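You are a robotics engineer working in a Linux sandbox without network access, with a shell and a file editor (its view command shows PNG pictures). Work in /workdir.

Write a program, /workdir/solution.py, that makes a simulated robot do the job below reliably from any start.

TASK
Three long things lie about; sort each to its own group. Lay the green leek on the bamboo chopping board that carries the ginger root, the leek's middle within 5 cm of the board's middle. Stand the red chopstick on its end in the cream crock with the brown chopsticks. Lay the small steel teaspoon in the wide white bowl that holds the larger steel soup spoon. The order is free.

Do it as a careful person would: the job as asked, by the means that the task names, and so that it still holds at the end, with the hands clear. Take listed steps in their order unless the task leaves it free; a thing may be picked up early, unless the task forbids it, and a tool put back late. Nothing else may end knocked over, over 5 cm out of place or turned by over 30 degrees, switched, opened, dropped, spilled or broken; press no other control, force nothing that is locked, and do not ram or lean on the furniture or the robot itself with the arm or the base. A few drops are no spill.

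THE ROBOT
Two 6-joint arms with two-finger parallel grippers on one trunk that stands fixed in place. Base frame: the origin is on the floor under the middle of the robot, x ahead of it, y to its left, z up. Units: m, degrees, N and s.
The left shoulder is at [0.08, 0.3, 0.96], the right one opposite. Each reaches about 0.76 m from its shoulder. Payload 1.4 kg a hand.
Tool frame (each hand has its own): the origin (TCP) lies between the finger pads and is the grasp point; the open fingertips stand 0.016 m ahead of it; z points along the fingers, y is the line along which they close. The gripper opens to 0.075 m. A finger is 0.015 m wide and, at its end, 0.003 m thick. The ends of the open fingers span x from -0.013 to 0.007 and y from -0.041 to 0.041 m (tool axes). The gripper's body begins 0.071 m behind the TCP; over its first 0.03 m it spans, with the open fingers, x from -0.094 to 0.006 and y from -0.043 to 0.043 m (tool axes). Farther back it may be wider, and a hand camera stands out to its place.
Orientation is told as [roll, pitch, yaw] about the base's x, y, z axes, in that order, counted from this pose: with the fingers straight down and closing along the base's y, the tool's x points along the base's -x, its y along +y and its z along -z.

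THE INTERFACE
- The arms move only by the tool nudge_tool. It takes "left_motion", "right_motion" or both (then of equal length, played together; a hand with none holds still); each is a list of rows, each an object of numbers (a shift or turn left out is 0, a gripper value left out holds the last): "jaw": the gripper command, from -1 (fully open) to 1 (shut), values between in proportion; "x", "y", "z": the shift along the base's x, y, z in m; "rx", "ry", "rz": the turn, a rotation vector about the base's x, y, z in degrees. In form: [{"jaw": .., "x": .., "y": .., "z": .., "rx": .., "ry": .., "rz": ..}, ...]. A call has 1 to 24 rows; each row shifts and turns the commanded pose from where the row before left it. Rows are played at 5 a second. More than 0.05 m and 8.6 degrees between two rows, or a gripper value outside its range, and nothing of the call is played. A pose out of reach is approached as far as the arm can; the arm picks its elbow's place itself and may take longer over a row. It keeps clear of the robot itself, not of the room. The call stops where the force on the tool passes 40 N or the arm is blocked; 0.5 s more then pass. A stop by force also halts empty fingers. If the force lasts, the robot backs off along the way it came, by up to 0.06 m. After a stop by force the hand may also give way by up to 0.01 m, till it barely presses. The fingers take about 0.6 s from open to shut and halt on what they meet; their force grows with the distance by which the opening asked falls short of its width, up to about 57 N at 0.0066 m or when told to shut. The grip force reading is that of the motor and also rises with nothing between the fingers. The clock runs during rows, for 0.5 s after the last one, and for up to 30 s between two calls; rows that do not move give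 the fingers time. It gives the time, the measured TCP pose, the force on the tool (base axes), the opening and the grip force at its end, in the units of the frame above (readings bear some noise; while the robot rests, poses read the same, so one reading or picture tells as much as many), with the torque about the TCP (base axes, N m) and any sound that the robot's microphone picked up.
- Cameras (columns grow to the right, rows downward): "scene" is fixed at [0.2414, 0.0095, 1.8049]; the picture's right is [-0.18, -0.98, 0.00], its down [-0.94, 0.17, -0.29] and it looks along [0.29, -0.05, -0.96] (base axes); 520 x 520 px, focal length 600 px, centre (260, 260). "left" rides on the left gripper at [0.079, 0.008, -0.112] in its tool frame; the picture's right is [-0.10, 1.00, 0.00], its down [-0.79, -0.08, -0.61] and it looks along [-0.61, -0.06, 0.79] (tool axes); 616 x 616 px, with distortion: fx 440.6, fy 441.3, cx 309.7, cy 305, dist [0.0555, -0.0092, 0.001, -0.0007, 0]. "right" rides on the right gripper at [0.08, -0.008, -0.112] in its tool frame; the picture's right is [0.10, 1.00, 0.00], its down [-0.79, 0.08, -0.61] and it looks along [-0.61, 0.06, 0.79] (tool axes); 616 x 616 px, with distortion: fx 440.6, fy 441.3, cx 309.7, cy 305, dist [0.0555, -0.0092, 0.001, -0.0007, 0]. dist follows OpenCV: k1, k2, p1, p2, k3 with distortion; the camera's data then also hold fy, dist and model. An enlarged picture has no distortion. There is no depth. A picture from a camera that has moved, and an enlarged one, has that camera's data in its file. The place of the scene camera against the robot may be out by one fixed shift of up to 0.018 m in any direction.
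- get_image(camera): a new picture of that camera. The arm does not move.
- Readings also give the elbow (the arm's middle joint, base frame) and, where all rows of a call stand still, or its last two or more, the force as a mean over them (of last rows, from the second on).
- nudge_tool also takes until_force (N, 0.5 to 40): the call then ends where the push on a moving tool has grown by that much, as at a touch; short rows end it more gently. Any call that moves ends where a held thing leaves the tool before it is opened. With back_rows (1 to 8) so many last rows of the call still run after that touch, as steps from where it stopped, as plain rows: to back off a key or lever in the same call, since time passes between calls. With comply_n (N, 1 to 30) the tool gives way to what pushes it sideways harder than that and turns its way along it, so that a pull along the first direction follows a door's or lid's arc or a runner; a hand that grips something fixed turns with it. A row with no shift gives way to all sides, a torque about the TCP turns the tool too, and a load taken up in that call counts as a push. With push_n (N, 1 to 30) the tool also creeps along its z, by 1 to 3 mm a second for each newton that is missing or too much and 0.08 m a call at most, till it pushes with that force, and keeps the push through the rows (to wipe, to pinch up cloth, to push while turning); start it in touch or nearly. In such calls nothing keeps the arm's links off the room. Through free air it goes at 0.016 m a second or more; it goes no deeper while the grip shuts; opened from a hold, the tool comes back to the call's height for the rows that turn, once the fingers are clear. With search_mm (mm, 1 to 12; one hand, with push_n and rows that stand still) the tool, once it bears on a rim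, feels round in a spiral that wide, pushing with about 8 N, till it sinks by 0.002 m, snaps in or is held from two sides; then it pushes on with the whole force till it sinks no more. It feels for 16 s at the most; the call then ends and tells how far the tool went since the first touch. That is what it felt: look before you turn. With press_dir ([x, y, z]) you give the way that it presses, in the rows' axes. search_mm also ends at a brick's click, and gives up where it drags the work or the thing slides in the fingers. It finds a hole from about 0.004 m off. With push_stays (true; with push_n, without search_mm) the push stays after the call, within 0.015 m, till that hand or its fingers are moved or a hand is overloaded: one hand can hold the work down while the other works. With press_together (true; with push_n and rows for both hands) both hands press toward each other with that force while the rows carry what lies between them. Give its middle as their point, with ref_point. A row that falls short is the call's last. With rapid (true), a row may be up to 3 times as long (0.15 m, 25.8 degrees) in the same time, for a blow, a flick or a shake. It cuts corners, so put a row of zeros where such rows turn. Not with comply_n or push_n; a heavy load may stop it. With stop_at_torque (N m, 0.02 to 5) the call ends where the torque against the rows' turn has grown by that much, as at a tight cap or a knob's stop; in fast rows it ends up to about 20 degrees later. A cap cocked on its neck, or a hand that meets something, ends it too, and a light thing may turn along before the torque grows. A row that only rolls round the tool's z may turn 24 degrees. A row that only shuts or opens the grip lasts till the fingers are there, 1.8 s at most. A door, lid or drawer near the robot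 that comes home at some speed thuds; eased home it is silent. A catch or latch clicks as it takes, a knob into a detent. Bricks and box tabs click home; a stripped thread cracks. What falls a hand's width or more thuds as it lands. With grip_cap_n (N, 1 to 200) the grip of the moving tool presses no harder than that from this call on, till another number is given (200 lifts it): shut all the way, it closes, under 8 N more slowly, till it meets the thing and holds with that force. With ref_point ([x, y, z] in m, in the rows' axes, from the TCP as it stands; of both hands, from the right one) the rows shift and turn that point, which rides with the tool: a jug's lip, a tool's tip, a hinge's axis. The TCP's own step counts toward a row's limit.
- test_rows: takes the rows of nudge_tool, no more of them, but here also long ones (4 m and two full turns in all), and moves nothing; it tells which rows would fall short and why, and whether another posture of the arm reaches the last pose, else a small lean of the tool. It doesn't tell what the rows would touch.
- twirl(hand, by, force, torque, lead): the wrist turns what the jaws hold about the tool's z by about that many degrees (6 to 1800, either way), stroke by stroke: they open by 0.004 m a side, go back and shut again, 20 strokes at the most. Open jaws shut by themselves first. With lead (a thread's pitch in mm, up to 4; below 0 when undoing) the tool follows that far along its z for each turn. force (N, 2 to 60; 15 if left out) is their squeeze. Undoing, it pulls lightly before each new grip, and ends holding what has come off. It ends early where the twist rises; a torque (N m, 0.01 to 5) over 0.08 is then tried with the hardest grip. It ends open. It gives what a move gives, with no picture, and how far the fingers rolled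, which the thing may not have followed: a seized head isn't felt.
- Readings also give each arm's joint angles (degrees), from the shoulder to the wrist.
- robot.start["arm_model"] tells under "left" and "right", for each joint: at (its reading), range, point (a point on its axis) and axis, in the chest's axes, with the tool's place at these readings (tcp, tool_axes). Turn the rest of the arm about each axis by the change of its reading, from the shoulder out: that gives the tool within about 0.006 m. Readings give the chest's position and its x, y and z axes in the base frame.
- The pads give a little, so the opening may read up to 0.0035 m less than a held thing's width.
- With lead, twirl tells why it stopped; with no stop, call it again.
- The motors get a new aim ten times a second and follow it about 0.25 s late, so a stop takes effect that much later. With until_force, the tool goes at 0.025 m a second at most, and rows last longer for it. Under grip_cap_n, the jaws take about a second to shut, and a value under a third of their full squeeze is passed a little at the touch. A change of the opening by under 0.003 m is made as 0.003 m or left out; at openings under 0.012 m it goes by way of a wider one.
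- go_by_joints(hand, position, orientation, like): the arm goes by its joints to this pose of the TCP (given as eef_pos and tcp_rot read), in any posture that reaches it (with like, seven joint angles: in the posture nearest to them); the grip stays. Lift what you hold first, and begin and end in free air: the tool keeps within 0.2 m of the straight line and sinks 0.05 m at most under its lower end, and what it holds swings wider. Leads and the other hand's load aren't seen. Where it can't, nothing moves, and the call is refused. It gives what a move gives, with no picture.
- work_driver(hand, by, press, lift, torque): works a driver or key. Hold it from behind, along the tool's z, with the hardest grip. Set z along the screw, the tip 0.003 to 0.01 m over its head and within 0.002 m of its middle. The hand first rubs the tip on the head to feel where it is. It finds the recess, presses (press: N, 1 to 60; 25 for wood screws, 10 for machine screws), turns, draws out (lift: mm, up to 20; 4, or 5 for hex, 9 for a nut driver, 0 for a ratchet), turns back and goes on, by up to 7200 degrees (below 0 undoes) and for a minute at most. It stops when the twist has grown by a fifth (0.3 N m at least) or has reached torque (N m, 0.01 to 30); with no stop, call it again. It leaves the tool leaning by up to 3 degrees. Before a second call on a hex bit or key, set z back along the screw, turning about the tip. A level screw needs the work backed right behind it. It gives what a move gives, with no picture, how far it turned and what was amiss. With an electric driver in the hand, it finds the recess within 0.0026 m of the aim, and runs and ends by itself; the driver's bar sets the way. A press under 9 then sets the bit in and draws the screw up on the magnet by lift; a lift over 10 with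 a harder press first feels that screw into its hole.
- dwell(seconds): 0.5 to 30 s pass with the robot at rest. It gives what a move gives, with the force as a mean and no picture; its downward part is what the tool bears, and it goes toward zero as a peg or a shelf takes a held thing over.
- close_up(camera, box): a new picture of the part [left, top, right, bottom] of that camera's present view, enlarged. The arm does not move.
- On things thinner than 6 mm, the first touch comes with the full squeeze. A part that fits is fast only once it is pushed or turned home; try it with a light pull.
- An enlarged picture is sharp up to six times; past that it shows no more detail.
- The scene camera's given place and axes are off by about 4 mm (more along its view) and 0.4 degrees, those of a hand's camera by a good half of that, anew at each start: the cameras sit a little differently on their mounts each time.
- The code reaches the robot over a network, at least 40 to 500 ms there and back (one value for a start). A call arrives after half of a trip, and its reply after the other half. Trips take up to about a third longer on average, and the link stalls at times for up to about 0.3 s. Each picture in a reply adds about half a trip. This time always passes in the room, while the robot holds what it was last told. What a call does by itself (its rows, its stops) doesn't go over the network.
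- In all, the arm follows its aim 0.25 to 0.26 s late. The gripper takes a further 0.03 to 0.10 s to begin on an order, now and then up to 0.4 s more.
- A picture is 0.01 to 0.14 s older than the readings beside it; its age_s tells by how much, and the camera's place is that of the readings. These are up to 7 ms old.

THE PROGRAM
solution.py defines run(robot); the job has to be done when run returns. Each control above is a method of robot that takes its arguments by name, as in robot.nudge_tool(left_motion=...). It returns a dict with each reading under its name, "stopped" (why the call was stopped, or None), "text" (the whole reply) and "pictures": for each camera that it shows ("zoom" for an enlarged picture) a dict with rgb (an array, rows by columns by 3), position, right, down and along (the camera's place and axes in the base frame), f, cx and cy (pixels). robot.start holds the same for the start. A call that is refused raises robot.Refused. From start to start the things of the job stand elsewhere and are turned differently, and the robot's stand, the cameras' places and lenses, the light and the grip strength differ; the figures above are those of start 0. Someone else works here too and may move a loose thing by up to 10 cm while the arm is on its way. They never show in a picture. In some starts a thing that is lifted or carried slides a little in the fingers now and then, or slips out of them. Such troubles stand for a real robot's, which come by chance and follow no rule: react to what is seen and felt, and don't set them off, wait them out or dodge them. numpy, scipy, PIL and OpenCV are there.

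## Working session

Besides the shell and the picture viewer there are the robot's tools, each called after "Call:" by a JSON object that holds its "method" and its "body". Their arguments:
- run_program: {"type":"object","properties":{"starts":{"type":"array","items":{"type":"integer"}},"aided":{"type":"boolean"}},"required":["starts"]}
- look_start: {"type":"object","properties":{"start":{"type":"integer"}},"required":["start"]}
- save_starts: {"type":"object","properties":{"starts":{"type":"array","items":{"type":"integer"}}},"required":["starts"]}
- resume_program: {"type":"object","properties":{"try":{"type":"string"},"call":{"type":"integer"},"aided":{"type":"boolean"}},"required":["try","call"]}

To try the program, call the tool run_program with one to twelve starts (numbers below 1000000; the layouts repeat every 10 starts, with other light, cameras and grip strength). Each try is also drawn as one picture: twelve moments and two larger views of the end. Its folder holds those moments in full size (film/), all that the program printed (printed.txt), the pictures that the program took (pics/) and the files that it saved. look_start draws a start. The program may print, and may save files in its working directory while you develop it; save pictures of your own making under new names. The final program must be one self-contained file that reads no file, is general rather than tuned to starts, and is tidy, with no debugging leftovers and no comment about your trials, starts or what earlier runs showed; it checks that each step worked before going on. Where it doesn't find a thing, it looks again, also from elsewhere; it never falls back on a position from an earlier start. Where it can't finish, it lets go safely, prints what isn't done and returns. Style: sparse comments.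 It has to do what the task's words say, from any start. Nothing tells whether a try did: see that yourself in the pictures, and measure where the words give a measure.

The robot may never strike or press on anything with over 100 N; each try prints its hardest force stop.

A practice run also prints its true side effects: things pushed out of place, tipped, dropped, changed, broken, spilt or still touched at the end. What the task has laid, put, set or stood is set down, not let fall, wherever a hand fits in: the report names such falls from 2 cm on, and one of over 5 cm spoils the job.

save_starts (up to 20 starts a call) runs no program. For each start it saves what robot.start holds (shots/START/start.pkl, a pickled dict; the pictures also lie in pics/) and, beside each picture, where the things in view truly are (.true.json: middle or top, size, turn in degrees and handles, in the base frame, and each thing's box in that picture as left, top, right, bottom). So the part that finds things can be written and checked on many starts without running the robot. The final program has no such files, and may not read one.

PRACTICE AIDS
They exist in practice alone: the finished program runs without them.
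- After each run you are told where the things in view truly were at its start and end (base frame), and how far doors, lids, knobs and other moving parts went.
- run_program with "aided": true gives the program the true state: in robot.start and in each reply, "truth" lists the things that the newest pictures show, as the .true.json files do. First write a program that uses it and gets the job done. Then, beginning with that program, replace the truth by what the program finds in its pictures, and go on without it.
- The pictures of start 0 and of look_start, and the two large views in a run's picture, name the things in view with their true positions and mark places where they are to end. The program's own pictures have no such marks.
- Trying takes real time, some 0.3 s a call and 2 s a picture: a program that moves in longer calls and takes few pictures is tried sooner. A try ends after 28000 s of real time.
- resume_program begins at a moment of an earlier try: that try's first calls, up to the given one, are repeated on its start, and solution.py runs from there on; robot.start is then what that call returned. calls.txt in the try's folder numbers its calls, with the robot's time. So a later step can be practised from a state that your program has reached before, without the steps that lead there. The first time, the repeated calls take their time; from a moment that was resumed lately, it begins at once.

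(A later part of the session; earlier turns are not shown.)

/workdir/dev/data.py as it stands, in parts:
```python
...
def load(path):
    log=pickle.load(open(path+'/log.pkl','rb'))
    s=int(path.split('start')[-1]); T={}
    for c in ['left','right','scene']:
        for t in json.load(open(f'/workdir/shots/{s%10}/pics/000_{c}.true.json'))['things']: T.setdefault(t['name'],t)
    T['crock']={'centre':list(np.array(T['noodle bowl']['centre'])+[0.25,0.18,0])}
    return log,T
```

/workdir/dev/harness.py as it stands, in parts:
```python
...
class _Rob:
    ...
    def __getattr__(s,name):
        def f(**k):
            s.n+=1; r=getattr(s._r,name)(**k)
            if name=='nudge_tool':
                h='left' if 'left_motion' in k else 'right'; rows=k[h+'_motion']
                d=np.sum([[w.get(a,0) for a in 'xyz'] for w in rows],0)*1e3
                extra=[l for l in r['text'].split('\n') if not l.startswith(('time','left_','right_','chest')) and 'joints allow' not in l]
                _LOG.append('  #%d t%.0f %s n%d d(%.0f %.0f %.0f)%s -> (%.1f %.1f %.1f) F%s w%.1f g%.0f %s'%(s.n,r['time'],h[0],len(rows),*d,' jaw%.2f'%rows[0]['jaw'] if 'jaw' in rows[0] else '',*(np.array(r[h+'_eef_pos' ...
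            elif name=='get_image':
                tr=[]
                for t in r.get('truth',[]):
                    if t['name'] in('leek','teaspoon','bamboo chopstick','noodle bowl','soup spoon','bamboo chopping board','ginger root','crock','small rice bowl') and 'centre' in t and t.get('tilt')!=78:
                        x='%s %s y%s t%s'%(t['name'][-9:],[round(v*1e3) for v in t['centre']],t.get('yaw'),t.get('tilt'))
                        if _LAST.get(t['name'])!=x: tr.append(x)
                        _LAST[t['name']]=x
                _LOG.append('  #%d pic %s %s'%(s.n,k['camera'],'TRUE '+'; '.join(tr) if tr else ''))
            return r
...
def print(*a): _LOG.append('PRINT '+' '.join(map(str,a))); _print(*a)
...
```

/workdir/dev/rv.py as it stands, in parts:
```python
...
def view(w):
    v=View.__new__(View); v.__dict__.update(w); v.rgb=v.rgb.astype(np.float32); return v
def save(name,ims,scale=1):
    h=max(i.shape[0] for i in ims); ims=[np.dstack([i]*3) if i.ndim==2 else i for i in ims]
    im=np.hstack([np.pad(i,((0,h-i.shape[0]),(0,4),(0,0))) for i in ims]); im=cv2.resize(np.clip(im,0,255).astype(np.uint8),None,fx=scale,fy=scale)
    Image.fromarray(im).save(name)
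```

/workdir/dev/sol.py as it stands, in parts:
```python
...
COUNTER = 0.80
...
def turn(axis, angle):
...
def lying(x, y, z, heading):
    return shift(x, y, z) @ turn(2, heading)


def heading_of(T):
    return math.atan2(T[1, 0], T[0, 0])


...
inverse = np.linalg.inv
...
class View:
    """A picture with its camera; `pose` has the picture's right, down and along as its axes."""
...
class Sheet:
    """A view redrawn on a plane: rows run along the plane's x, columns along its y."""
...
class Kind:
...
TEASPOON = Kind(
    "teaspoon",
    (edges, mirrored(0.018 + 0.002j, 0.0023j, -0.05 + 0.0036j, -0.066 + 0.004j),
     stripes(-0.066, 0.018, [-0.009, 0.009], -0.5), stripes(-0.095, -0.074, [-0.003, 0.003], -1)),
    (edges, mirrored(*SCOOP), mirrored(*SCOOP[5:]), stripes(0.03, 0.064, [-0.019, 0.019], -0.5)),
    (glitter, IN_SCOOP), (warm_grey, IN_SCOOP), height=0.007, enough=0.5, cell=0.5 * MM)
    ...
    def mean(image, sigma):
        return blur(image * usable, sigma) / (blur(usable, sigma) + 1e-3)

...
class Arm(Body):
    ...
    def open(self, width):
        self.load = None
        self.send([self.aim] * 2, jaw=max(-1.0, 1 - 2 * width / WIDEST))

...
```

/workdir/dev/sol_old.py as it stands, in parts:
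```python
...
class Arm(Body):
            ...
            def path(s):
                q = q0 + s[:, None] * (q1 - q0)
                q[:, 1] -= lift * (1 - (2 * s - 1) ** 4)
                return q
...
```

```bash
cd /workdir; sed -i "s/if not l.startswith(('time','left_','right_','chest'))/if not l.startswith(('time','left_','right_','chest','stops so'))/" dev/harness.py; grep -n -B7 "stopped in" runs/017_start46/log.txt | head -12 | cut -c1-200; grep -n -B3 -m1 "stops so far" runs/017_start46/log.txt | cut -c1-200;  for r in 50 52 57; do echo == $r; sed -n '/^draw/,/PRELUDE OVER/p' runs/018_start$r/log.txt | cut -c1-150; done; echo == 55; sed -n '/^draw/,$p' runs/018_start55/log.txt | grep -v "fit \(white\|crock\|red\|ginger\|soup\|leek\|small\|chop\)\|in_bowl\|^need" | cut -c1-140
```

```text
40-    fit teaspoon near 0.60 d(0.2 0.3 0.0) h-3.3 p0.0 r0
41-  #29 t70 l n9 d(-1 -29 -55) -> (306.3 -33.7 850.4) F[-2, 2, 1] w24.1 g0  miss(-1.4 -2.0 0.7)
42-  #30 pic left 
43-    look left fixes4 (324.8 -28.9 851.4) h-7 t7 l-24
44-    fit teaspoon near 0.68 d(-0.6 -2.2 0.0) h-2.8 p0.0 r0
45-  #31 t73 l n6 d(-1 -8 -22) -> (306.2 -41.2 827.0) F[-2, 3, 1] w24.1 g0  miss(0.3 0.2 -1.4)
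46-  #32 t75 l n7 d(-3 -1 -17) -> (307.3 -44.3 825.0) F[0, 4, 8] w24.1 g0  miss(2.3 0.5 13.1)
47:  #33 t76 l n4 d(0 0 0) jaw1.00 -> (308.0 -43.7 824.9) F[0, 0, -1] w19.2 g0 !! stops so far: 1, the hardest at 40 N | stopped in row 1 (left hand): the force on the tool passed its limit at 40 N (t
44-    fit teaspoon near 0.68 d(-0.6 -2.2 0.0) h-2.8 p0.0 r0
45-  #31 t73 l n6 d(-1 -8 -22) -> (306.2 -41.2 827.0) F[-2, 3, 1] w24.1 g0  miss(0.3 0.2 -1.4)
46-  #32 t75 l n7 d(-3 -1 -17) -> (307.3 -44.3 825.0) F[0, 4, 8] w24.1 g0  miss(2.3 0.5 13.1)
47:  #33 t76 l n4 d(0 0 0) jaw1.00 -> (308.0 -43.7 824.9) F[0, 0, -1] w19.2 g0 !! stops so far: 1, the hardest at 40 N | stopped in row 1 (left hand): the force on the tool passed its limit at 40 N (t
== 50
draw teaspoon 
pick left teaspoon
  #25 t67 l n3 d(0 0 0) jaw0.36 -> (217.2 553.0 996.8) F[0, 1, 1] w23.7 g0 
  #26 t71 l n16 d(240 -199 -49) -> (455.4 355.5 949.7) F[-4, -1, 0] w23.7 g0 
  #27 t75 l n16 d(-10 -366 -42) -> (447.2 -6.5 907.1) F[-3, 2, 1] w23.7 g0  miss(0.5 3.2 0.4)
  #28 pic left 
    look left fixes3 (457.8 -19.3 909.5) h27 t0 l-31
    fit teaspoon near 0.63 d(-4.4 -0.4 0.0) h2.9 p0.0 r0
  #29 t80 l n9 d(15 -37 -60) -> (461.2 -47.4 848.2) F[-4, 3, 1] w23.7 g0  miss(-0.2 -2.4 -0.4)
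  #30 pic left TRUE teaspoon [539, -119, 807] y-151.0 t18
    look left fixes4 (472.4 -60.8 849.7) h29 t-0 l-32
    fit teaspoon near 0.17 FAIL d(-1.6 -5.0 0.0) h-3.4 p0.0 r0
  #31 t84 l n8 d(-17 39 64) -> (445.7 -12.6 901.8) F[2, -1, -1] w23.7 g0  miss(-1.0 -1.3 -6.8)
  #32 t88 l n16 d(10 366 40) -> (456.7 354.3 945.2) F[4, 0, 1] w23.7 g0 
  #33 t92 l n16 d(-238 200 50) -> (220.7 556.0 996.8) F[2, 3, 1] w23.7 g0  miss(0.4 1.0 2.0)
PRELUDE OVER
draw teaspoon 
pick left teaspoon
  #44 t116 l n3 d(0 0 0) jaw0.36 -> (220.1 555.5 996.5) F[2, 2, 0] w23.7 g0 
  #45 t121 l n17 d(275 -195 -54) -> (487.0 359.6 946.7) F[-3, -1, 0] w23.7 g0 
  #46 t125 l n17 d(4 -406 -37) -> (494.8 -43.6 910.3) F[-4, 3, 0] w23.7 g0  miss(-1.6 -0.5 2.1)
  #47 pic left 
    look left fixes5 (505.2 -57.0 914.2) h34 t6 l-40
    fit teaspoon near 0.60 d(-4.7 3.1 0.0) h4.8 p0.0 r0
  #48 t130 l n10 d(25 -46 -63) -> (520.0 -90.2 847.3) F[-7, 6, 0] w23.7 g0  miss(0.4 1.3 -1.0)
  #49 pic left 
    look left fixes6 (530.9 -103.8 850.5) h38 t6 l-40
    fit teaspoon near 0.66 d(-4.3 -1.0 0.0) h0.3 p0.0 r0
  #50 t134 l n6 d(7 -14 -23) -> (528.8 -105.4 827.8) F[-4, 3, 0] w23.7 g0  miss(-0.0 0.6 1.1)
  #51 t136 l n8 d(5 -7 -18) -> (534.5 -111.3 821.5) F[-10, 9, 5] w23.7 g0  miss(2.0 0.2 13.6)
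  #52 t138 l n4 d(0 0 0) jaw1.00 -> (537.6 -116.4 819.9) F[-2, 3, 3] w2.1 g29 
  #53 pic left TRUE teaspoon [541, -122, 809] y-161.0 t44
    look left fixes7 (549.0 -130.5 822.8) h39 t7 l-42
    hold (-5.3 0.0 -14.7) h180.0 p-8.5 r0
  #54 t142 l n5 d(7 -5 27) -> (538.1 -116.2 821.6) F[2, -2, -2] w2.1 g29  miss(0.4 -0.3 -1.1)
  #55 t145 l n11 d(-70 43 -5) -> (470.0 -75.2 821.7) F[3, -3, -1] w2.1 g29  miss(1.7 -0.3 -0.2)
  #56 t147 l n6 d(-4 1 -19) -> (471.2 -76.3 819.4) F[0, -1, 3] w2.1 g29  miss(2.9 -1.4 4.5)
  #57 t148 l n3 d(0 0 0) jaw0.36 -> (471.7 -78.6 821.9) F[-2, 1, 2] w23.9 g0 
survey 
  #58 t151 l n10 d(-34 66 103) -> (434.1 -10.9 908.1) F[1, -1, -2] w23.9 g0  miss(1.0 -1.6 0.4)
  #59 t155 l n16 d(24 362 33) -> (455.8 352.2 936.1) F[0, 0, -3] w23.9 g0 
  #60 t159 l n16 d(-238 202 58) -> (218.7 556.3 998.0) F[1, 1, -1] w23.9 g0  miss(-1.8 2.0 3.4)
  #61 pic scene TRUE teaspoon [472, -79, 807] y-166.0 t13
    fit white bowl 0.89 (478.9 -237.7 885.0) h0.0 p0.0 r0
    fit crock 0.40 (731.9 -55.0 930.0) h0.0 p0.0 r0
    fit leek 0.99 (619.6 122.9 829.0) h-88.9 p0.0 r0
    fit chopping board 0.90 (510.0 184.0 818.0) h90.0 p0.0 r0
    fit small bowl of meat 0.66 (689.9 242.6 857.0) h0.0 p0.0 r0
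    fit red chopstick 0.79 (553.0 -25.0 803.0) h0.0 p0.0 r0
    fit ginger root 0.57 (429.7 300.6 829.0) h90.0 p0.0 r0
    fit soup spoon 0.72 (454.2 -243.4 888.0) h-89.0 p0.0 r0
    fit teaspoon 0.68 (480.3 -93.9 807.0) h-165.3 p0.0 r0
    fit leek near 0.99 d(-0.0 0.0 0.0) h0.0 p0.0 r0
    fit teaspoon near 0.68 d(-0.2 0.1 0.0) h0.1 p0.0 r0
    fit red chopstick near 0.79 d(0.0 0.0 0.0) h0.0 p0.0 r0
    in_bowl False
sort_teaspoon 
need teaspoon white bowl
pick right teaspoon
  #71 t181 r n3 d(0 0 0) jaw0.36 -> (219.1 -528.3 995.8) F[0, 1, -1] w23.9 g0 
  #72 t185 r n16 d(224 142 4) -> (443.0 -384.2 999.7) F[-5, 0, -3] w23.9 g0 
  #73 t189 r n16 d(32 329 -93) -> (474.2 -56.2 911.8) F[-4, -3, 0] w23.9 g0  miss(-3.6 1.9 3.4)
  #74 pic right 
    look right fixes3 (480.2 -74.1 913.1) h16 t12 l-9
    fit teaspoon near 0.79 d(0.7 1.6 0.0) h2.3 p0.0 r0
  #75 t193 r n9 d(0 -15 -66) -> (477.3 -68.3 844.4) F[0, 2, 1] w23.9 g0 
  #76 t195 r n5 d(-0 -2 7) -> (476.9 -70.4 844.8) F[4, 4, 0] w23.9 g0  miss(-1.4 -0.7 -3.6)
  #77 pic right 
    look right fixes4 (481.9 -87.3 844.9) h19 t11 l-9
    fit teaspoon near 0.78 d(-1.7 -1.2 0.0) h-2.7 p0.0 r0
  #78 t198 r n6 d(1 -6 -33) -> (476.7 -74.8 820.8) F[2, 2, 2] w23.9 g0 
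  #79 t200 r n5 d(10 7 26) -> (484.2 -72.4 830.8) F[4, 2, -1] w23.9 g0 
  #80 t202 r n5 d(-7 1 -8) -> (479.1 -72.7 826.2) F[5, 3, -1] w23.9 g0  miss(-1.3 0.4 -0.7)
  #81 t204 r n7 d(-2 -6 -28) -> (478.4 -74.5 820.3) F[2, 3, 8] w23.9 g0  miss(-2.3 -0.2 7.8)
  #82 t206 r n4 d(0 0 0) jaw1.00 -> (479.5 -72.3 819.2) F[3, 2, 6] w5.7 g30 
  #83 pic right TRUE teaspoon [472, -77, 807] y-166.0 t1
    look right fixes5 (484.5 -88.9 819.9) h16 t12 l-8
    hold (-7.8 0.0 -12.0) h180.0 p-12.0 r0
lift right 
  #84 t211 r n12 d(0 6 100) -> (478.5 -72.7 907.3) F[-9, -6, -2] w5.7 g29  miss(-0.5 -1.2 -0.7)
lay_in_bowl right
  #85 t217 r n18 d(16 -132 37) -> (496.8 -204.7 945.7) F[-1, 0, 0] w5.7 g30  miss(0.0 -2.4 -3.3)
  #86 pic right TRUE teaspoon [495, -208, 934] y-92.0 t26
    look right fixes6 (504.7 -226.3 949.9) h89 t36 l1 load (504.5 -225.5 935.6) h-90.4 p23.7 r-1
    fit white bowl near 0.87 d(1.0 4.5 0.0) h0.0 p0.0 r0
set_down right
  #87 t221 r n9 d(-3 5 -64) -> (493.1 -200.0 878.9) F[0, -2, 1] w5.7 g30 
  #88 t223 r n5 d(8 -1 9) -> (498.0 -200.9 885.0) F[-5, 0, -1] w5.7 g30 
  #89 t224 r n5 d(-6 -0 -2) -> (493.5 -201.8 880.3) F[4, -1, 1] w5.7 g29  miss(-1.3 -0.9 -2.1)
  #90 t226 r n6 d(0 2 -15) -> (493.9 -200.5 873.2) F[-1, 0, 2] w5.7 g30  miss(-1.0 0.4 2.6)
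  #91 t228 r n3 d(0 0 0) jaw0.42 -> (494.4 -200.1 873.2) F[0, 0, 1] w21.6 g0 
    released at (502.5 -220.8 861.7) h-89.9 p24.4 r-0
survey 
  #92 t230 r n8 d(3 -2 85) -> (494.5 -199.9 953.2) F[-9, 1, -3] w21.6 g0  miss(-0.2 1.1 4.1)
  #93 t234 r n16 d(-103 -231 34) -> (393.8 -428.6 983.2) F[4, -1, 2] w21.6 g0 
  #94 t238 r n16 d(-177 -98 13) -> (217.6 -529.1 999.8) F[1, 0, -2] w21.6 g0  miss(0.2 -0.2 4.4)
  #95 pic scene TRUE teaspoon [480, -193, 848] y-97.0 t41
    fit white bowl 0.89 (478.8 -237.9 885.0) h0.0 p0.0 r0
    fit crock 0.40 (731.9 -55.0 930.0) h0.0 p0.0 r0
    fit leek 0.99 (619.6 122.9 829.0) h-88.9 p0.0 r0
    fit chopping board 0.90 (510.0 184.0 818.0) h90.0 p0.0 r0
    fit small bowl of meat 0.66 (689.9 242.6 857.0) h0.0 p0.0 r0
    fit red chopstick 0.79 (553.0 -25.0 803.0) h0.0 p0.0 r0
    fit ginger root 0.57 (430.0 300.0 829.0) h90.0 p0.0 r0
    fit soup spoon 0.71 (454.0 -243.3 888.0) h-88.9 p0.0 r0
    fit leek near 0.99 d(-0.0 0.0 0.0) h0.0 p0.0 r0
    fit red chopstick near 0.79 d(0.0 0.0 0.0) h0.0 p0.0 r0
    in_bowl True
== 52
draw teaspoon 
pick left teaspoon
  #25 t64 l n3 d(0 0 0) jaw0.36 -> (228.4 530.6 993.8) F[3, 2, 2] w24.1 g0 
  #26 t69 l n21 d(232 -197 -30) -> (459.3 335.6 964.9) F[-5, 1, -2] w24.1 g0 
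  #27 t74 l n21 d(-75 -429 -63) -> (387.0 -93.2 905.3) F[1, 1, 0] w24.1 g0  miss(0.5 0.9 2.0)
  #28 pic left 
    look left fixes3 (381.7 -91.5 907.7) h-166 t-16 l-0
    fit teaspoon near 0.84 d(-0.5 1.4 0.0) h2.7 p0.0 r0
  #29 t78 l n9 d(14 8 -62) -> (400.2 -90.5 846.9) F[-2, 0, 2] w24.1 g0  miss(-0.4 -0.3 1.1)
  #30 pic left TRUE teaspoon [423, -114, 807] y12.0 t18
    look left fixes4 (393.6 -90.1 848.7) h-164 t-16 l0
    fit teaspoon near 0.16 FAIL d(0.5 5.6 0.0) h-4.6 p0.0 r0
  #31 t82 l n7 d(-17 -7 68) -> (384.6 -92.0 896.9) F[0, 2, -2] w24.1 g0  miss(-0.4 -0.2 -7.7)
  #32 t87 l n21 d(74 429 61) -> (458.8 332.1 964.2) F[9, -2, 2] w24.1 g0 
  #33 t92 l n21 d(-228 196 30) -> (230.4 530.9 998.0) F[2, 2, 1] w24.1 g0  miss(-0.0 -0.1 4.3)
PRELUDE OVER
== 57
draw teaspoon 
pick left teaspoon
  #25 t62 l n3 d(0 0 0) jaw0.36 -> (215.3 544.5 1001.7) F[0, 1, 1] w24.0 g0 
  #26 t66 l n17 d(247 -224 -47) -> (460.1 321.8 957.1) F[-4, -1, -1] w24.0 g0 
  #27 t70 l n17 d(-61 -385 -44) -> (401.9 -62.3 914.6) F[-2, 2, 0] w24.0 g0  miss(-0.7 -0.2 -0.0)
  #28 pic left 
    look left fixes3 (409.5 -62.5 910.8) h-1 t-0 l-39
    fit teaspoon near 0.62 d(0.0 -5.5 0.0) h0.1 p0.0 r0
  #29 t75 l n9 d(-0 -40 -61) -> (399.7 -102.7 856.2) F[-4, 4, 0] w24.0 g0  miss(-1.2 1.3 0.6)
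  #30 pic left 
    look left fixes4 (407.1 -102.8 851.2) h-1 t-1 l-40
    fit teaspoon near 0.63 d(1.1 -0.4 0.0) h1.0 p0.0 r0
  #31 t79 l n6 d(0 -19 -22) -> (402.6 -124.0 834.8) F[0, 1, 0] w24.0 g0 
  #32 t80 l n5 d(-1 3 4) -> (401.8 -122.2 834.1) F[-1, -1, 0] w24.0 g0  miss(1.5 -0.1 -0.5)
  #33 t83 l n8 d(-1 -8 -23) -> (401.6 -127.4 825.2) F[0, 3, 1] w24.0 g0  miss(1.3 1.4 9.2)
  #34 t85 l n4 d(0 0 0) jaw1.00 -> (400.4 -129.4 817.6) F[-2, 2, 1] w0.0 g31 
  #35 t86 l n3 d(0 0 0) jaw0.36 -> (401.4 -136.4 824.9) F[-2, 1, 2] w24.0 g0 
  #36 t89 l n10 d(2 71 109) -> (399.6 -58.8 912.3) F[1, -1, -2] w24.0 g0  miss(-1.7 0.8 -2.4)
  #37 t93 l n17 d(53 383 37) -> (456.0 322.2 956.0) F[5, 1, 0] w24.0 g0 
  #38 t97 l n17 d(-245 217 46) -> (212.7 542.9 1002.8) F[2, 2, 1] w24.0 g0  miss(-0.6 -0.0 1.1)
PRELUDE OVER
== 55
draw teaspoon 
pick left teaspoon
  #25 t70 l n3 d(0 0 0) jaw0.36 -> (220.7 546.0 998.6) F[2, 0, 0] w24.2 g0 
  #26 t74 l n16 d(223 -212 -48) -> (441.3 333.0 954.9) F[-4, -1, 0] w24.2 g0 
  #27 t78 l n16 d(-46 -356 -37) -> (401.9 -20.9 921.3) F[-3, 2, 1] w24.2 g0  miss(4.9 -1.5 5.5)
  #28 pic left 
    look left fixes3 (404.6 -14.3 915.1) h9 t8 l-32
    fit teaspoon near 0.69 d(-2.9 -0.4 0.0) h2.5 p0.0 r0
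  #29 t82 l n9 d(-3 -36 -63) -> (395.6 -56.9 859.5) F[-2, 2, 2] w24.2 g0  miss(-2.4 1.4 0.9)
  #30 pic left 
    look left fixes4 (398.8 -49.4 852.4) h11 t7 l-32
    fit teaspoon near 0.72 d(-2.9 -0.2 0.0) h0.5 p0.0 r0
  #31 t87 l n6 d(3 -15 -23) -> (397.4 -71.6 834.1) F[-2, 4, 1] w24.2 g0 
  #32 t88 l n5 d(1 -1 9) -> (399.0 -73.0 837.0) F[-1, 2, 0] w24.2 g0  miss(-0.1 -0.3 0.2)
  #33 t91 l n8 d(0 -5 -25) -> (399.5 -75.1 828.5) F[-4, 4, 6] w24.2 g0  miss(-0.3 2.6 9.5)
  #34 t93 l n4 d(0 0 0) jaw1.00 -> (403.3 -81.6 827.2) F[-3, 4, 2] w1.9 g33 
  #35 pic left TRUE teaspoon [403, -80, 810] y175.0 t57
    look left fixes5 (407.1 -73.7 820.1) h12 t7 l-33
    hold (-6.9 0.0 -12.7) h180.0 p-8.7 r0
  #36 t96 l n5 d(4 -4 19) -> (403.9 -81.6 828.4) F[0, 0, -2] w1.9 g33  miss(0.6 0.1 -2.1)
  #37 t99 l n9 d(15 -50 -7) -> (422.2 -130.7 831.6) F[-5, 4, 1] w1.9 g33  miss(0.1 1.4 -0.5)
  #38 t101 l n6 d(1 -1 -6) -> (424.5 -134.5 829.5) F[0, 0, 1] w1.9 g33  miss(2.5 -2.4 4.3)
  #39 t102 l n3 d(0 0 0) jaw0.36 -> (423.6 -134.4 830.3) F[-2, 2, 1] w23.8 g0 
  #40 t105 l n10 d(6 59 101) -> (426.5 -77.6 914.2) F[3, -3, 0] w24.0 g0  miss(-0.3 -2.5 -3.9)
  #41 t110 l n18 d(48 405 45) -> (478.0 326.0 962.8) F[2, 0, 0] w24.0 g0 
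  #42 t114 l n18 d(-255 218 37) -> (224.4 547.4 1002.4) F[3, 2, 1] w24.0 g0  miss(0.7 -0.5 2.4)
PRELUDE OVER
survey 
  #43 pic scene TRUE teaspoon [424, -128, 807] y161.0 t13; odle bowl [420, -226, 842] y-89.0 t0; oup spoon [397, -229, 888] y-90.0 t18
    fit teaspoon 0.69 (425.5 -126.7 807.0) h163.3 p0.0 r0
    fit teaspoon near 0.69 d(-0.0 0.0 0.0) h0.0 p0.0 r0
sort_teaspoon 
draw teaspoon 
pick left teaspoon
  #53 t139 l n3 d(0 0 0) jaw0.36 -> (223.6 547.1 1002.3) F[1, 2, 0] w24.0 g0 
  #54 t144 l n18 d(267 -214 -33) -> (482.9 334.8 973.8) F[-5, -1, -2] w24.0 g0 
  #55 t148 l n18 d(-46 -405 -58) -> (443.5 -69.7 921.2) F[-4, 2, 0] w24.0 g0  miss(0.9 1.4 3.8)
  #56 pic left 
    look left fixes6 (447.5 -63.9 914.5) h-12 t7 l-32
    fit teaspoon near 0.56 d(-0.9 0.1 0.0) h3.2 p0.0 r0
  #57 t152 l n9 d(-14 -35 -62) -> (430.2 -106.6 861.7) F[0, 0, 1] w24.0 g0  miss(0.8 -0.4 2.4)
  #58 pic left 
    look left fixes7 (434.6 -99.9 854.0) h-9 t7 l-32
    fit teaspoon near 0.56 d(-3.4 -0.1 0.0) h0.4 p0.0 r0
  #59 t156 l n6 d(-5 -13 -23) -> (424.9 -120.1 837.4) F[0, 1, 2] w24.0 g0  miss(-0.7 0.1 -0.5)
  #60 t159 l n7 d(-1 -5 -17) -> (423.8 -121.9 828.6) F[-7, 6, 6] w24.0 g0  miss(-0.6 3.3 8.5)
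  #61 t161 l n4 d(0 0 0) jaw1.00 -> (427.8 -130.6 827.7) F[-5, 5, 2] w1.9 g33 
  #62 pic left TRUE teaspoon [426, -128, 810] y154.0 t56
    look left fixes8 (432.7 -124.0 819.6) h-8 t8 l-34
    hold (-8.5 0.0 -11.7) h180.0 p-9.0 r0
  #63 t165 l n5 d(4 -5 21) -> (427.9 -130.5 830.8) F[-2, 3, -1] w1.9 g33  miss(0.0 0.2 0.2)
  #64 t168 l n10 d(-2 70 1) -> (423.5 -63.3 828.4) F[2, -3, -1] w1.9 g33  miss(-0.4 -1.1 -3.0)
  #65 t169 l n5 d(-0 0 -17) -> (424.9 -64.5 826.6) F[-5, 2, 2] w1.9 g33  miss(1.0 -2.3 2.2)
  #66 t171 l n3 d(0 0 0) jaw0.36 -> (424.6 -66.5 828.6) F[2, -1, 2] w24.0 g0 
survey 
  #67 t174 l n10 d(16 55 103) -> (438.9 -5.6 908.5) F[2, -1, -1] w24.0 g0  miss(-1.9 1.7 -8.6)
  #68 t178 l n16 d(14 358 50) -> (456.2 348.9 965.9) F[4, 1, 0] w24.0 g0 
  #69 t182 l n16 d(-234 194 37) -> (223.9 548.4 1003.3) F[1, 2, 0] w24.0 g0  miss(0.9 1.0 3.4)
  #70 pic scene TRUE teaspoon [421, -60, 807] y147.0 t0
    fit teaspoon 0.74 (423.2 -57.3 807.0) h146.6 p0.0 r0
    fit teaspoon near 0.72 d(0.0 -0.1 0.0) h0.0 p0.0 r0
sort_teaspoon 
draw teaspoon 
pick right teaspoon
  #80 t202 r n3 d(0 0 0) jaw0.36 -> (216.4 -547.8 1001.6) F[0, -1, 0] w24.5 g0 
  #81 t206 r n20 d(195 157 3) -> (410.9 -391.6 1007.3) F[-2, 0, 0] w24.5 g0 
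  #82 t211 r n20 d(16 334 -96) -> (429.8 -59.7 911.7) F[-2, -1, 1] w24.5 g0  miss(6.4 2.7 3.0)
  #83 pic right 
    look right fixes3 (427.5 -58.2 906.0) h146 t-0 l-1
    fit teaspoon near 0.73 d(1.0 2.4 0.0) h2.0 p0.0 r0
  #84 t215 r n9 d(-2 -8 -63) -> (427.2 -63.5 852.1) F[0, 1, 2] w24.5 g0  miss(-0.8 -1.2 0.8)
  #85 pic right TRUE teaspoon [400, -149, 807] y161.0 t13
    look right fixes4 (423.4 -60.7 846.3) h149 t-0 l0
    fit teaspoon near 0.16 FAIL d(-4.0 7.5 0.0) h-2.0 p0.0 r0
PRINT the teaspoon is not where it was
survey 
  #86 t219 r n7 d(3 5 68) -> (428.2 -62.7 905.8) F[0, 0, -2] w24.5 g0  miss(-0.9 -1.3 -5.5)
  #87 t224 r n20 d(-24 -331 93) -> (406.9 -390.8 1005.4) F[3, 0, 0] w24.5 g0 
  #88 t229 r n20 d(-189 -154 -8) -> (217.8 -547.0 1003.1) F[0, 1, 2] w24.5 g0  miss(0.1 0.4 0.8)
  #89 pic scene 
    fit teaspoon 0.53 (401.4 -150.3 807.0) h160.8 p0.0 r0
    fit teaspoon near 0.64 d(-0.2 0.3 0.0) h-0.5 p0.0 r0
sort_teaspoon 
draw teaspoon 
pick left teaspoon
  #99 t247 l n3 d(0 0 0) jaw0.36 -> (222.6 548.4 1003.8) F[1, 1, 0] w24.0 g0 
  #100 t251 l n16 d(258 -217 -54) -> (473.7 331.6 953.3) F[-3, 0, 0] w24.0 g0 
  #101 t255 l n16 d(-45 -377 -38) -> (431.8 -46.1 915.3) F[-4, 2, 0] w24.0 g0  miss(-2.5 -1.1 -3.7)
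  #102 pic left 
    look left fixes9 (435.1 -41.3 907.9) h-8 t10 l-49
    fit teaspoon near 0.34 FAIL d(5.9 3.8 0.0) h4.2 p0.0 r0
PRINT the teaspoon is not where it was
survey 
  #103 t258 l n5 d(5 5 13) -> (434.8 -43.2 918.1) F[2, -1, -2] w24.0 g0  miss(-0.2 1.1 -1.0)
  #104 t262 l n16 d(38 378 33) -> (476.8 333.7 955.0) F[4, 1, 1] w24.0 g0 
  #105 t266 l n16 d(-256 211 44) -> (224.5 548.4 1001.1) F[1, -2, 0] w24.0 g0  miss(2.3 1.7 1.4)
  #106 pic scene 
    fit teaspoon 0.53 (401.5 -150.4 807.0) h160.7 p0.0 r0
    fit teaspoon near 0.64 d(-0.1 0.3 0.0) h-0.3 p0.0 r0
sort_teaspoon 
draw teaspoon 
pick left teaspoon
  #116 t282 l n3 d(0 0 0) jaw0.36 -> (224.1 548.5 1001.4) F[1, 1, 0] w24.0 g0 
  #117 t286 l n16 d(258 -216 -53) -> (475.0 335.6 953.2) F[-4, -1, 0] w24.0 g0 
  #118 t290 l n16 d(-43 -376 -36) -> (432.6 -42.0 917.0) F[-5, 3, 0] w24.0 g0  miss(-2.5 2.4 -2.1)
  #119 pic left 
    look left fixes10 (435.9 -37.2 910.0) h-7 t10 l-49
    fit teaspoon near 0.35 FAIL d(7.3 3.5 0.0) h4.4 p0.0 r0
  #120 t294 l n10 d(-21 -65 -59) -> (413.8 -106.2 859.4) F[-4, 3, 1] w24.0 g0  miss(2.1 1.6 -0.7)
  #121 pic left 
    look left fixes11 (417.8 -101.1 850.7) h-8 t11 l-49
    fit teaspoon near 0.42 FAIL d(-7.9 -6.3 0.0) h4.6 p0.0 r0
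  #122 t298 l n7 d(-12 -19 -21) -> (405.1 -128.4 841.0) F[1, 0, 1] w24.0 g0 
  #123 t300 l n5 d(3 3 11) -> (404.4 -125.6 838.5) F[4, -3, -2] w24.0 g0 
  #124 t301 l n5 d(-7 -2 -1) -> (400.0 -125.1 837.1) F[4, -2, -2] w24.0 g0  miss(-2.7 0.9 -2.0)
  #125 t304 l n8 d(2 -10 -28) -> (402.7 -132.2 830.5) F[-5, 6, 5] w24.0 g0  miss(2.5 2.4 11.0)
  #126 t306 l n4 d(0 0 0) jaw1.00 -> (402.7 -137.0 824.7) F[-1, 2, 2] w0.0 g35 
  #127 t308 l n3 d(0 0 0) jaw0.36 -> (401.4 -141.7 830.9) F[-3, 2, 2] w24.0 g0 
PRINT the fingers missed the teaspoon
survey 
  #128 t311 l n11 d(35 94 111) -> (434.1 -43.0 915.8) F[0, -1, -3] w24.0 g0  miss(-0.7 1.6 -3.3)
  #129 t314 l n16 d(37 378 30) -> (473.2 332.0 952.8) F[2, 0, -2] w24.0 g0 
  #130 t318 l n16 d(-254 210 45) -> (220.0 545.8 1003.0) F[1, 0, 0] w24.0 g0  miss(-2.0 -1.2 3.6)
  #131 pic scene TRUE teaspoon [397, -161, 807] y146.0 t5
    fit teaspoon 0.47 FAIL (330.1 -101.7 807.0) h-48.0 p0.0 r0
sort_teaspoon 
  #141 t336 l n3 d(0 0 0) jaw-1.00 -> (219.0 545.4 1003.0) F[2, 2, 0] w74.9 g0 
  #142 t341 l n18 d(250 -222 -19) -> (464.9 323.3 986.4) F[-8, -1, -5] w74.9 g0 
  #143 t345 l n18 d(-79 -410 -43) -> (391.5 -85.3 946.6) F[-4, 5, -2] w74.9 g0  miss(1.5 -2.7 2.6)
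  #144 pic left 
    look left fixes12 (396.1 -80.0 941.6) h-80 t23 l1
    fit teaspoon 0.52 (399.1 -160.5 807.0) h150.8 p0.0 r0
    fit teaspoon near 0.52 d(0.0 0.0 0.0) h0.0 p0.0 r0
  #145 t355 l n18 d(75 413 45) -> (466.7 322.7 982.1) F[5, 1, 1] w74.9 g0 
  #146 t359 l n18 d(-244 219 13) -> (222.6 544.5 997.8) F[2, 2, 1] w74.9 g0  miss(-1.1 -2.8 -1.8)
draw teaspoon 
pick left teaspoon
  #147 t365 l n3 d(0 0 0) jaw0.36 -> (221.8 545.0 997.5) F[2, 2, 0] w24.0 g0 
  #148 t369 l n17 d(274 -212 -62) -> (493.2 335.6 941.7) F[-1, 0, 0] w24.0 g0 
  #149 t373 l n17 d(-57 -392 -21) -> (441.0 -58.3 923.3) F[0, 0, 1] w24.0 g0  miss(2.3 -1.4 4.1)
  #150 pic left 
    look left fixes13 (445.2 -53.9 915.6) h2 t26 l-55
    fit teaspoon near 0.61 d(7.6 4.4 0.0) h4.7 p0.0 r0
  #151 t378 l n11 d(-40 -59 -62) -> (399.4 -118.3 859.6) F[-1, 2, 1] w24.0 g0  miss(-0.7 0.4 -0.6)
  #152 pic left 
    look left fixes14 (404.4 -112.3 850.5) h7 t25 l-56
    fit teaspoon near 0.46 FAIL d(-7.9 -2.0 0.0) h-4.7 p0.0 r0
  #153 t381 l n6 d(-7 -21 -20) -> (391.5 -138.0 837.3) F[-3, 3, 2] w24.0 g0 
  #154 t383 l n5 d(5 3 0) -> (394.0 -137.5 837.6) F[-4, 2, 1] w24.0 g0 
  #155 t384 l n5 d(-2 -4 7) -> (393.8 -139.4 838.3) F[2, -1, -2] w24.0 g0  miss(0.6 -0.5 -0.5)
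  #156 t387 l n8 d(-4 -8 -23) -> (393.5 -145.0 830.7) F[-4, 8, 6] w23.8 g0  miss(4.8 1.7 11.4)
  #157 t389 l n4 d(0 0 0) jaw1.00 -> (390.5 -152.3 828.7) F[-2, 3, 2] w1.9 g33 
  #158 pic left TRUE teaspoon [399, -160, 809] y137.0 t38; odle bowl [420, -226, 842] y-90.0 t0; oup spoon [398, -230, 888] y-91.0 t18
    look left fixes15 (396.0 -146.0 818.8) h3 t26 l-57
    hold (-3.5 0.0 -19.4) h180.0 p-40.9 r0
  #159 t392 l n5 d(3 -2 16) -> (391.0 -151.8 830.0) F[1, -1, -1] w1.9 g34  miss(0.6 0.1 -1.6)
  #160 t395 l n11 d(-6 79 1) -> (384.9 -74.2 830.2) F[2, -2, -2] w1.9 g33  miss(0.7 -0.6 -2.4)
  #161 t397 l n5 d(-1 0 -12) -> (385.5 -75.2 830.3) F[-1, 0, 3] w1.9 g27  miss(1.4 -1.7 4.7)
  #162 t398 l n3 d(0 0 0) jaw0.36 -> (385.1 -74.9 829.4) F[1, -1, 2] w23.8 g0 
survey 
  #163 t401 l n11 d(51 88 98) -> (433.0 15.9 912.1) F[0, -1, -3] w24.0 g0  miss(-0.9 0.6 -5.5)
  #164 t405 l n15 d(32 341 21) -> (467.9 355.1 937.7) F[1, 1, -1] w24.0 g0 
  #165 t409 l n15 d(-245 191 62) -> (225.1 545.4 1001.7) F[0, -1, -1] w24.0 g0  miss(1.2 -1.6 2.1)
  #166 pic scene TRUE teaspoon [396, -81, 807] y140.0 t18
    fit teaspoon 0.74 (394.8 -76.9 807.0) h139.1 p0.0 r0
    fit teaspoon near 0.74 d(0.0 0.0 0.0) h0.0 p0.0 r0
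sort_teaspoon 
pick right teaspoon
  #176 t425 r n3 d(0 0 0) jaw0.36 -> (217.3 -546.1 1000.2) F[0, 1, 0] w24.5 g0 
  #177 t430 r n21 d(173 159 26) -> (388.4 -386.7 1026.2) F[-6, 1, -3] w24.5 g0 
  #178 t435 r n21 d(15 305 -115) -> (404.6 -81.6 915.2) F[-3, -2, -1] w24.5 g0  miss(1.2 3.2 4.2)
  #179 pic right 
    look right fixes5 (401.6 -79.2 910.0) h139 t-0 l-0
    fit teaspoon near 0.72 d(-1.4 0.0 0.0) h-1.1 p0.0 r0
  #180 t439 r n9 d(-3 -6 -66) -> (403.4 -84.4 851.2) F[-1, 1, 2] w24.5 g0  miss(-0.4 0.3 0.2)
  #181 pic right 
    look right fixes6 (399.8 -81.1 845.6) h138 t-0 l0
    fit teaspoon near 0.78 d(1.0 1.7 0.0) h2.5 p0.0 r0
  #182 t443 r n6 d(-0 -2 -22) -> (402.4 -86.6 828.7) F[-1, 0, 0] w24.5 g0  miss(-0.7 -0.1 -0.4)
  #183 t445 r n7 d(1 -1 -12) -> (403.4 -87.6 817.3) F[1, 0, 4] w24.2 g0  miss(0.2 -1.1 1.2)
  #184 t447 r n4 d(0 0 0) jaw1.00 -> (404.3 -87.2 817.5) F[0, 1, 2] w5.5 g33 
  #185 pic right TRUE teaspoon [396, -81, 807] y142.0 t16
    look right fixes7 (400.7 -83.8 811.9) h141 t-0 l-0
    hold (8.9 0.0 -4.9) h0.0 p-0.2 r0
lift right 
  #186 t452 r n12 d(2 15 101) -> (401.0 -77.7 901.1) F[1, -1, -2] w5.5 g32  miss(-2.4 -1.5 -5.9)
  #187 t456 r n15 d(53 -156 47) -> (455.4 -231.3 959.3) F[1, 1, 2] w5.5 g32  miss(0.8 -1.5 2.2)
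  #188 pic right TRUE teaspoon [453, -220, 943] y103.0 t24
    look right fixes8 (454.4 -225.8 955.4) h100 t-0 l-0 load (452.8 -217.0 950.5) h100.4 p0.1 r-0
set_down right
  #189 t460 r n9 d(-3 -0 -75) -> (454.3 -231.5 892.3) F[-2, 0, 2] w5.5 g32 
  #190 t462 r n5 d(1 -0 -3) -> (453.7 -233.4 887.7) F[-1, 0, 2] w5.5 g31 
  #191 t463 r n5 d(3 4 4) -> (454.9 -231.5 888.5) F[-4, -2, -1] w5.5 g32  miss(-0.1 0.0 -0.1)
  #192 t465 r n6 d(-2 -2 -15) -> (455.3 -232.5 881.9) F[0, 0, 5] w5.5 g32  miss(0.3 -1.0 5.2)
  #193 t467 r n3 d(0 0 0) jaw0.43 -> (454.3 -233.3 882.8) F[-2, -1, 0] w21.6 g0 
    released at (451.8 -220.2 873.5) h99.9 p0.4 r0
survey 
  #194 t470 r n8 d(2 2 91) -> (456.7 -230.1 951.9) F[1, 1, -2] w21.6 g0  miss(1.8 1.7 -4.0)
  #195 t474 r n16 d(-86 -218 25) -> (371.2 -446.6 983.4) F[2, 1, 0] w21.6 g0 
  #196 t478 r n16 d(-154 -100 19) -> (216.9 -547.1 1003.5) F[2, -2, 1] w21.6 g0  miss(0.3 -0.3 1.3)
  #197 pic scene TRUE teaspoon [446, -228, 863] y102.0 t35; oup spoon [398, -229, 888] y-91.0 t19
```

```bash
cd /workdir/dev && cat rv.py | head -30; cat > tslope.py <<'EOF'
from fake import *
import glob,multiprocessing as mp
def mk(d):
    v=View.__new__(View); v.__dict__.update(d); v.rgb=v.rgb.astype(np.float32); return v
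def fit(v,P,z,sl):
    for _ in range(2):
        Q,s=TEASPOON.fit(v,lying(*P[:2,3],COUNTER+z,heading_of(P))@turn(1,-sl)); P=Q
    return Q,s
GRID=[(z,sl) for z in(0.005,0.007,0.009) for sl in(0,0.05,0.09)]
def one(f):
    V=pickle.load(open(f,'rb')); sc=[x for x in V if x[1]=='scene'][0]; P=sc[3].get('teaspoon'); out=[]
    if P is None: return out
    H=[x for x in V if x[1] in('left','right') and x[6]<0.03][:2]; vs=mk(sc[2])
    ref={g:fit(vs,P,*g)[0] for g in GRID}
    for h in H:
        v=mk(h[2]); row=[]
        for g in GRID:
            Q,s=fit(v,ref[g],*g); d=inverse(ref[g])@Q; row.append((d[1,3]*1e3,math.degrees(heading_of(d)),s))
        c=(inverse(lying(*P[:3,3],heading_of(P)))@v.pose)[:3,3]
        if max(r[2] for r in row)>0.45: out.append((f.split('/')[2],c[1]/c[2],np.array(row)))
    return out
if __name__=='__main__':
    F=sorted(glob.glob('../runs/01[378]_start*/views.pkl')+glob.glob('../runs/010_start2*/views.pkl'))
    with mp.Pool(2) as p: R=sum(p.map(one,F),[])
    t=np.array([r[1] for r in R]); A=np.array([r[2] for r in R])
    for i,g in enumerate(GRID):
        print(g,'lateral rms %.1f slope %.1f | heading rms %.1f slope %.1f | score %.3f steep %.3f'%(np.sqrt((A[:,i,0]**2).mean()),np.polyfit(t,A[:,i,0],1)[0],np.sqrt((A[:,i,1]**2).mean()),np.polyfit(t,A[:,i,1],1)[0],A[:,i,2].mean(),A[abs(t)>0.4,i,2].mean()))
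    for r in R:
        if abs(r[1])>0.4: print(r[0],'%.2f'%r[1],r[2][3].round(2),r[2][5].round(2))
EOF
timeout 500 python tslope.py
```

```text
# rebuild scene views of a run from its saved pictures
import glob,json,os,pickle
from PIL import Image
from sol import *
def pic(p):
    d=json.load(open(p[:-4]+'.json')); d['rgb']=np.array(Image.open(p).convert('RGB')); return d
def scenes(run):
    P=sorted(glob.glob(f'../runs/{run}/pics/*.png')); out=[]
    for k,p in enumerate(P):
        if p.endswith('scene.png') and all(q.endswith('zoom.png') for q in P[k+1:k+10]) and len(P[k+1:k+10])==9:
            out.append((os.path.basename(p),stitch(pic(p),[pic(q) for q in P[k+1:k+10]],3)))
    return out
def view(w):
    v=View.__new__(View); v.__dict__.update(w); v.rgb=v.rgb.astype(np.float32); return v
def save(name,ims,scale=1):
    h=max(i.shape[0] for i in ims); ims=[np.dstack([i]*3) if i.ndim==2 else i for i in ims]
    im=np.hstack([np.pad(i,((0,h-i.shape[0]),(0,4),(0,0))) for i in ims]); im=cv2.resize(np.clip(im,0,255).astype(np.uint8),None,fx=scale,fy=scale)
    Image.fromarray(im).save(name)
(0.005, 0) lateral rms 1.6 slope 0.1 | heading rms 2.5 slope -4.2 | score 0.714 steep 0.692
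(0.005, 0.05) lateral rms 1.5 slope -1.0 | heading rms 2.0 slope -2.4 | score 0.725 steep 0.700
(0.005, 0.09) lateral rms 1.5 slope -0.9 | heading rms 2.0 slope 0.3 | score 0.727 steep 0.702
(0.007, 0) lateral rms 1.7 slope 1.3 | heading rms 2.7 slope -5.0 | score 0.721 steep 0.698
(0.007, 0.05) lateral rms 1.6 slope 0.8 | heading rms 2.1 slope -2.5 | score 0.727 steep 0.701
(0.007, 0.09) lateral rms 1.8 slope 0.6 | heading rms 2.0 slope -0.4 | score 0.728 steep 0.703
(0.009, 0) lateral rms 2.3 slope 3.5 | heading rms 2.5 slope -4.5 | score 0.723 steep 0.697
(0.009, 0.05) lateral rms 2.1 slope 3.0 | heading rms 1.9 slope -1.8 | score 0.729 steep 0.700
(0.009, 0.09) lateral rms 2.1 slope 2.7 | heading rms 1.9 slope -0.3 | score 0.727 steep 0.703
013_start30 -0.46 [1.5  4.42 0.89] [1.23 1.7  0.85]
013_start30 -0.49 [1.5  5.23 0.75] [1.6  2.22 0.76]
013_start35 -0.48 [1.4  4.01 0.95] [1.22 1.48 0.92]
013_start35 -0.48 [1.53 4.01 0.87] [0.85 1.02 0.84]
017_start41 0.71 [ 2.53 -4.46  0.63] [1.87 2.49 0.65]
017_start41 0.81 [ 0.61 -4.19  0.65] [-4.09 -4.64  0.58]
017_start43 0.47 [-0.1  -1.69  0.51] [-0.1   0.39  0.52]
017_start43 0.54 [-1.31 -5.05  0.61] [-1.2  -1.75  0.59]
017_start46 0.52 [ 0.28 -3.33  0.6 ] [-0.1  -1.58  0.65]
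017_start46 0.57 [-1.91 -6.1   0.68] [-0.75 -1.7   0.73]
018_start50 -0.69 [-0.37  2.88  0.64] [1.32 1.7  0.65]
018_start55 -0.66 [-0.36  2.55  0.7 ] [-0.2   0.27  0.73]
018_start55 -0.68 [-1.02  1.91  0.74] [-0.93 -0.45  0.77]
018_start57 -0.87 [-5.45  0.23  0.64] [-5.72 -4.76  0.65]
018_start57 -0.96 [-6.    1.58  0.63] [-5.93 -4.7   0.65]
```

```bash
cd /workdir/dev && cat > /tmp/v.py <<'EOF'
import sys; sys.path.insert(0,'/workdir/dev')
from fake import *
import rv
V=pickle.load(open('../runs/018_start57/views.pkl','rb')); sc=[x for x in V if x[1]=='scene'][0]; P=sc[3]['teaspoon']
H=[x for x in V if x[1] in('left','right') and x[6]<0.03][:4]; ims=[]
pl=P@turn(1,-0.09)
for w in [sc[2]]+[h[2] for h in H]:
    v=rv.view(w); S=Sheet(v,pl,(0.19,0.07),0.00025); im=S.rgb.copy(); im[~S.seen]*=0.5
    for f,m in TEASPOON.cues[:2]:
        for z,wt in zip(m[0],m[1]):
            if wt.real>0: cv2.circle(im,(int(S.middle[1]+z.imag/S.cell),int(S.middle[0]+z.real/S.cell)),1,(255,0,0),-1)
    ims.append(im)
rv.save('/tmp/a.png',ims,0.9)
EOF
python /tmp/v.py
```

```text
(no output)
```

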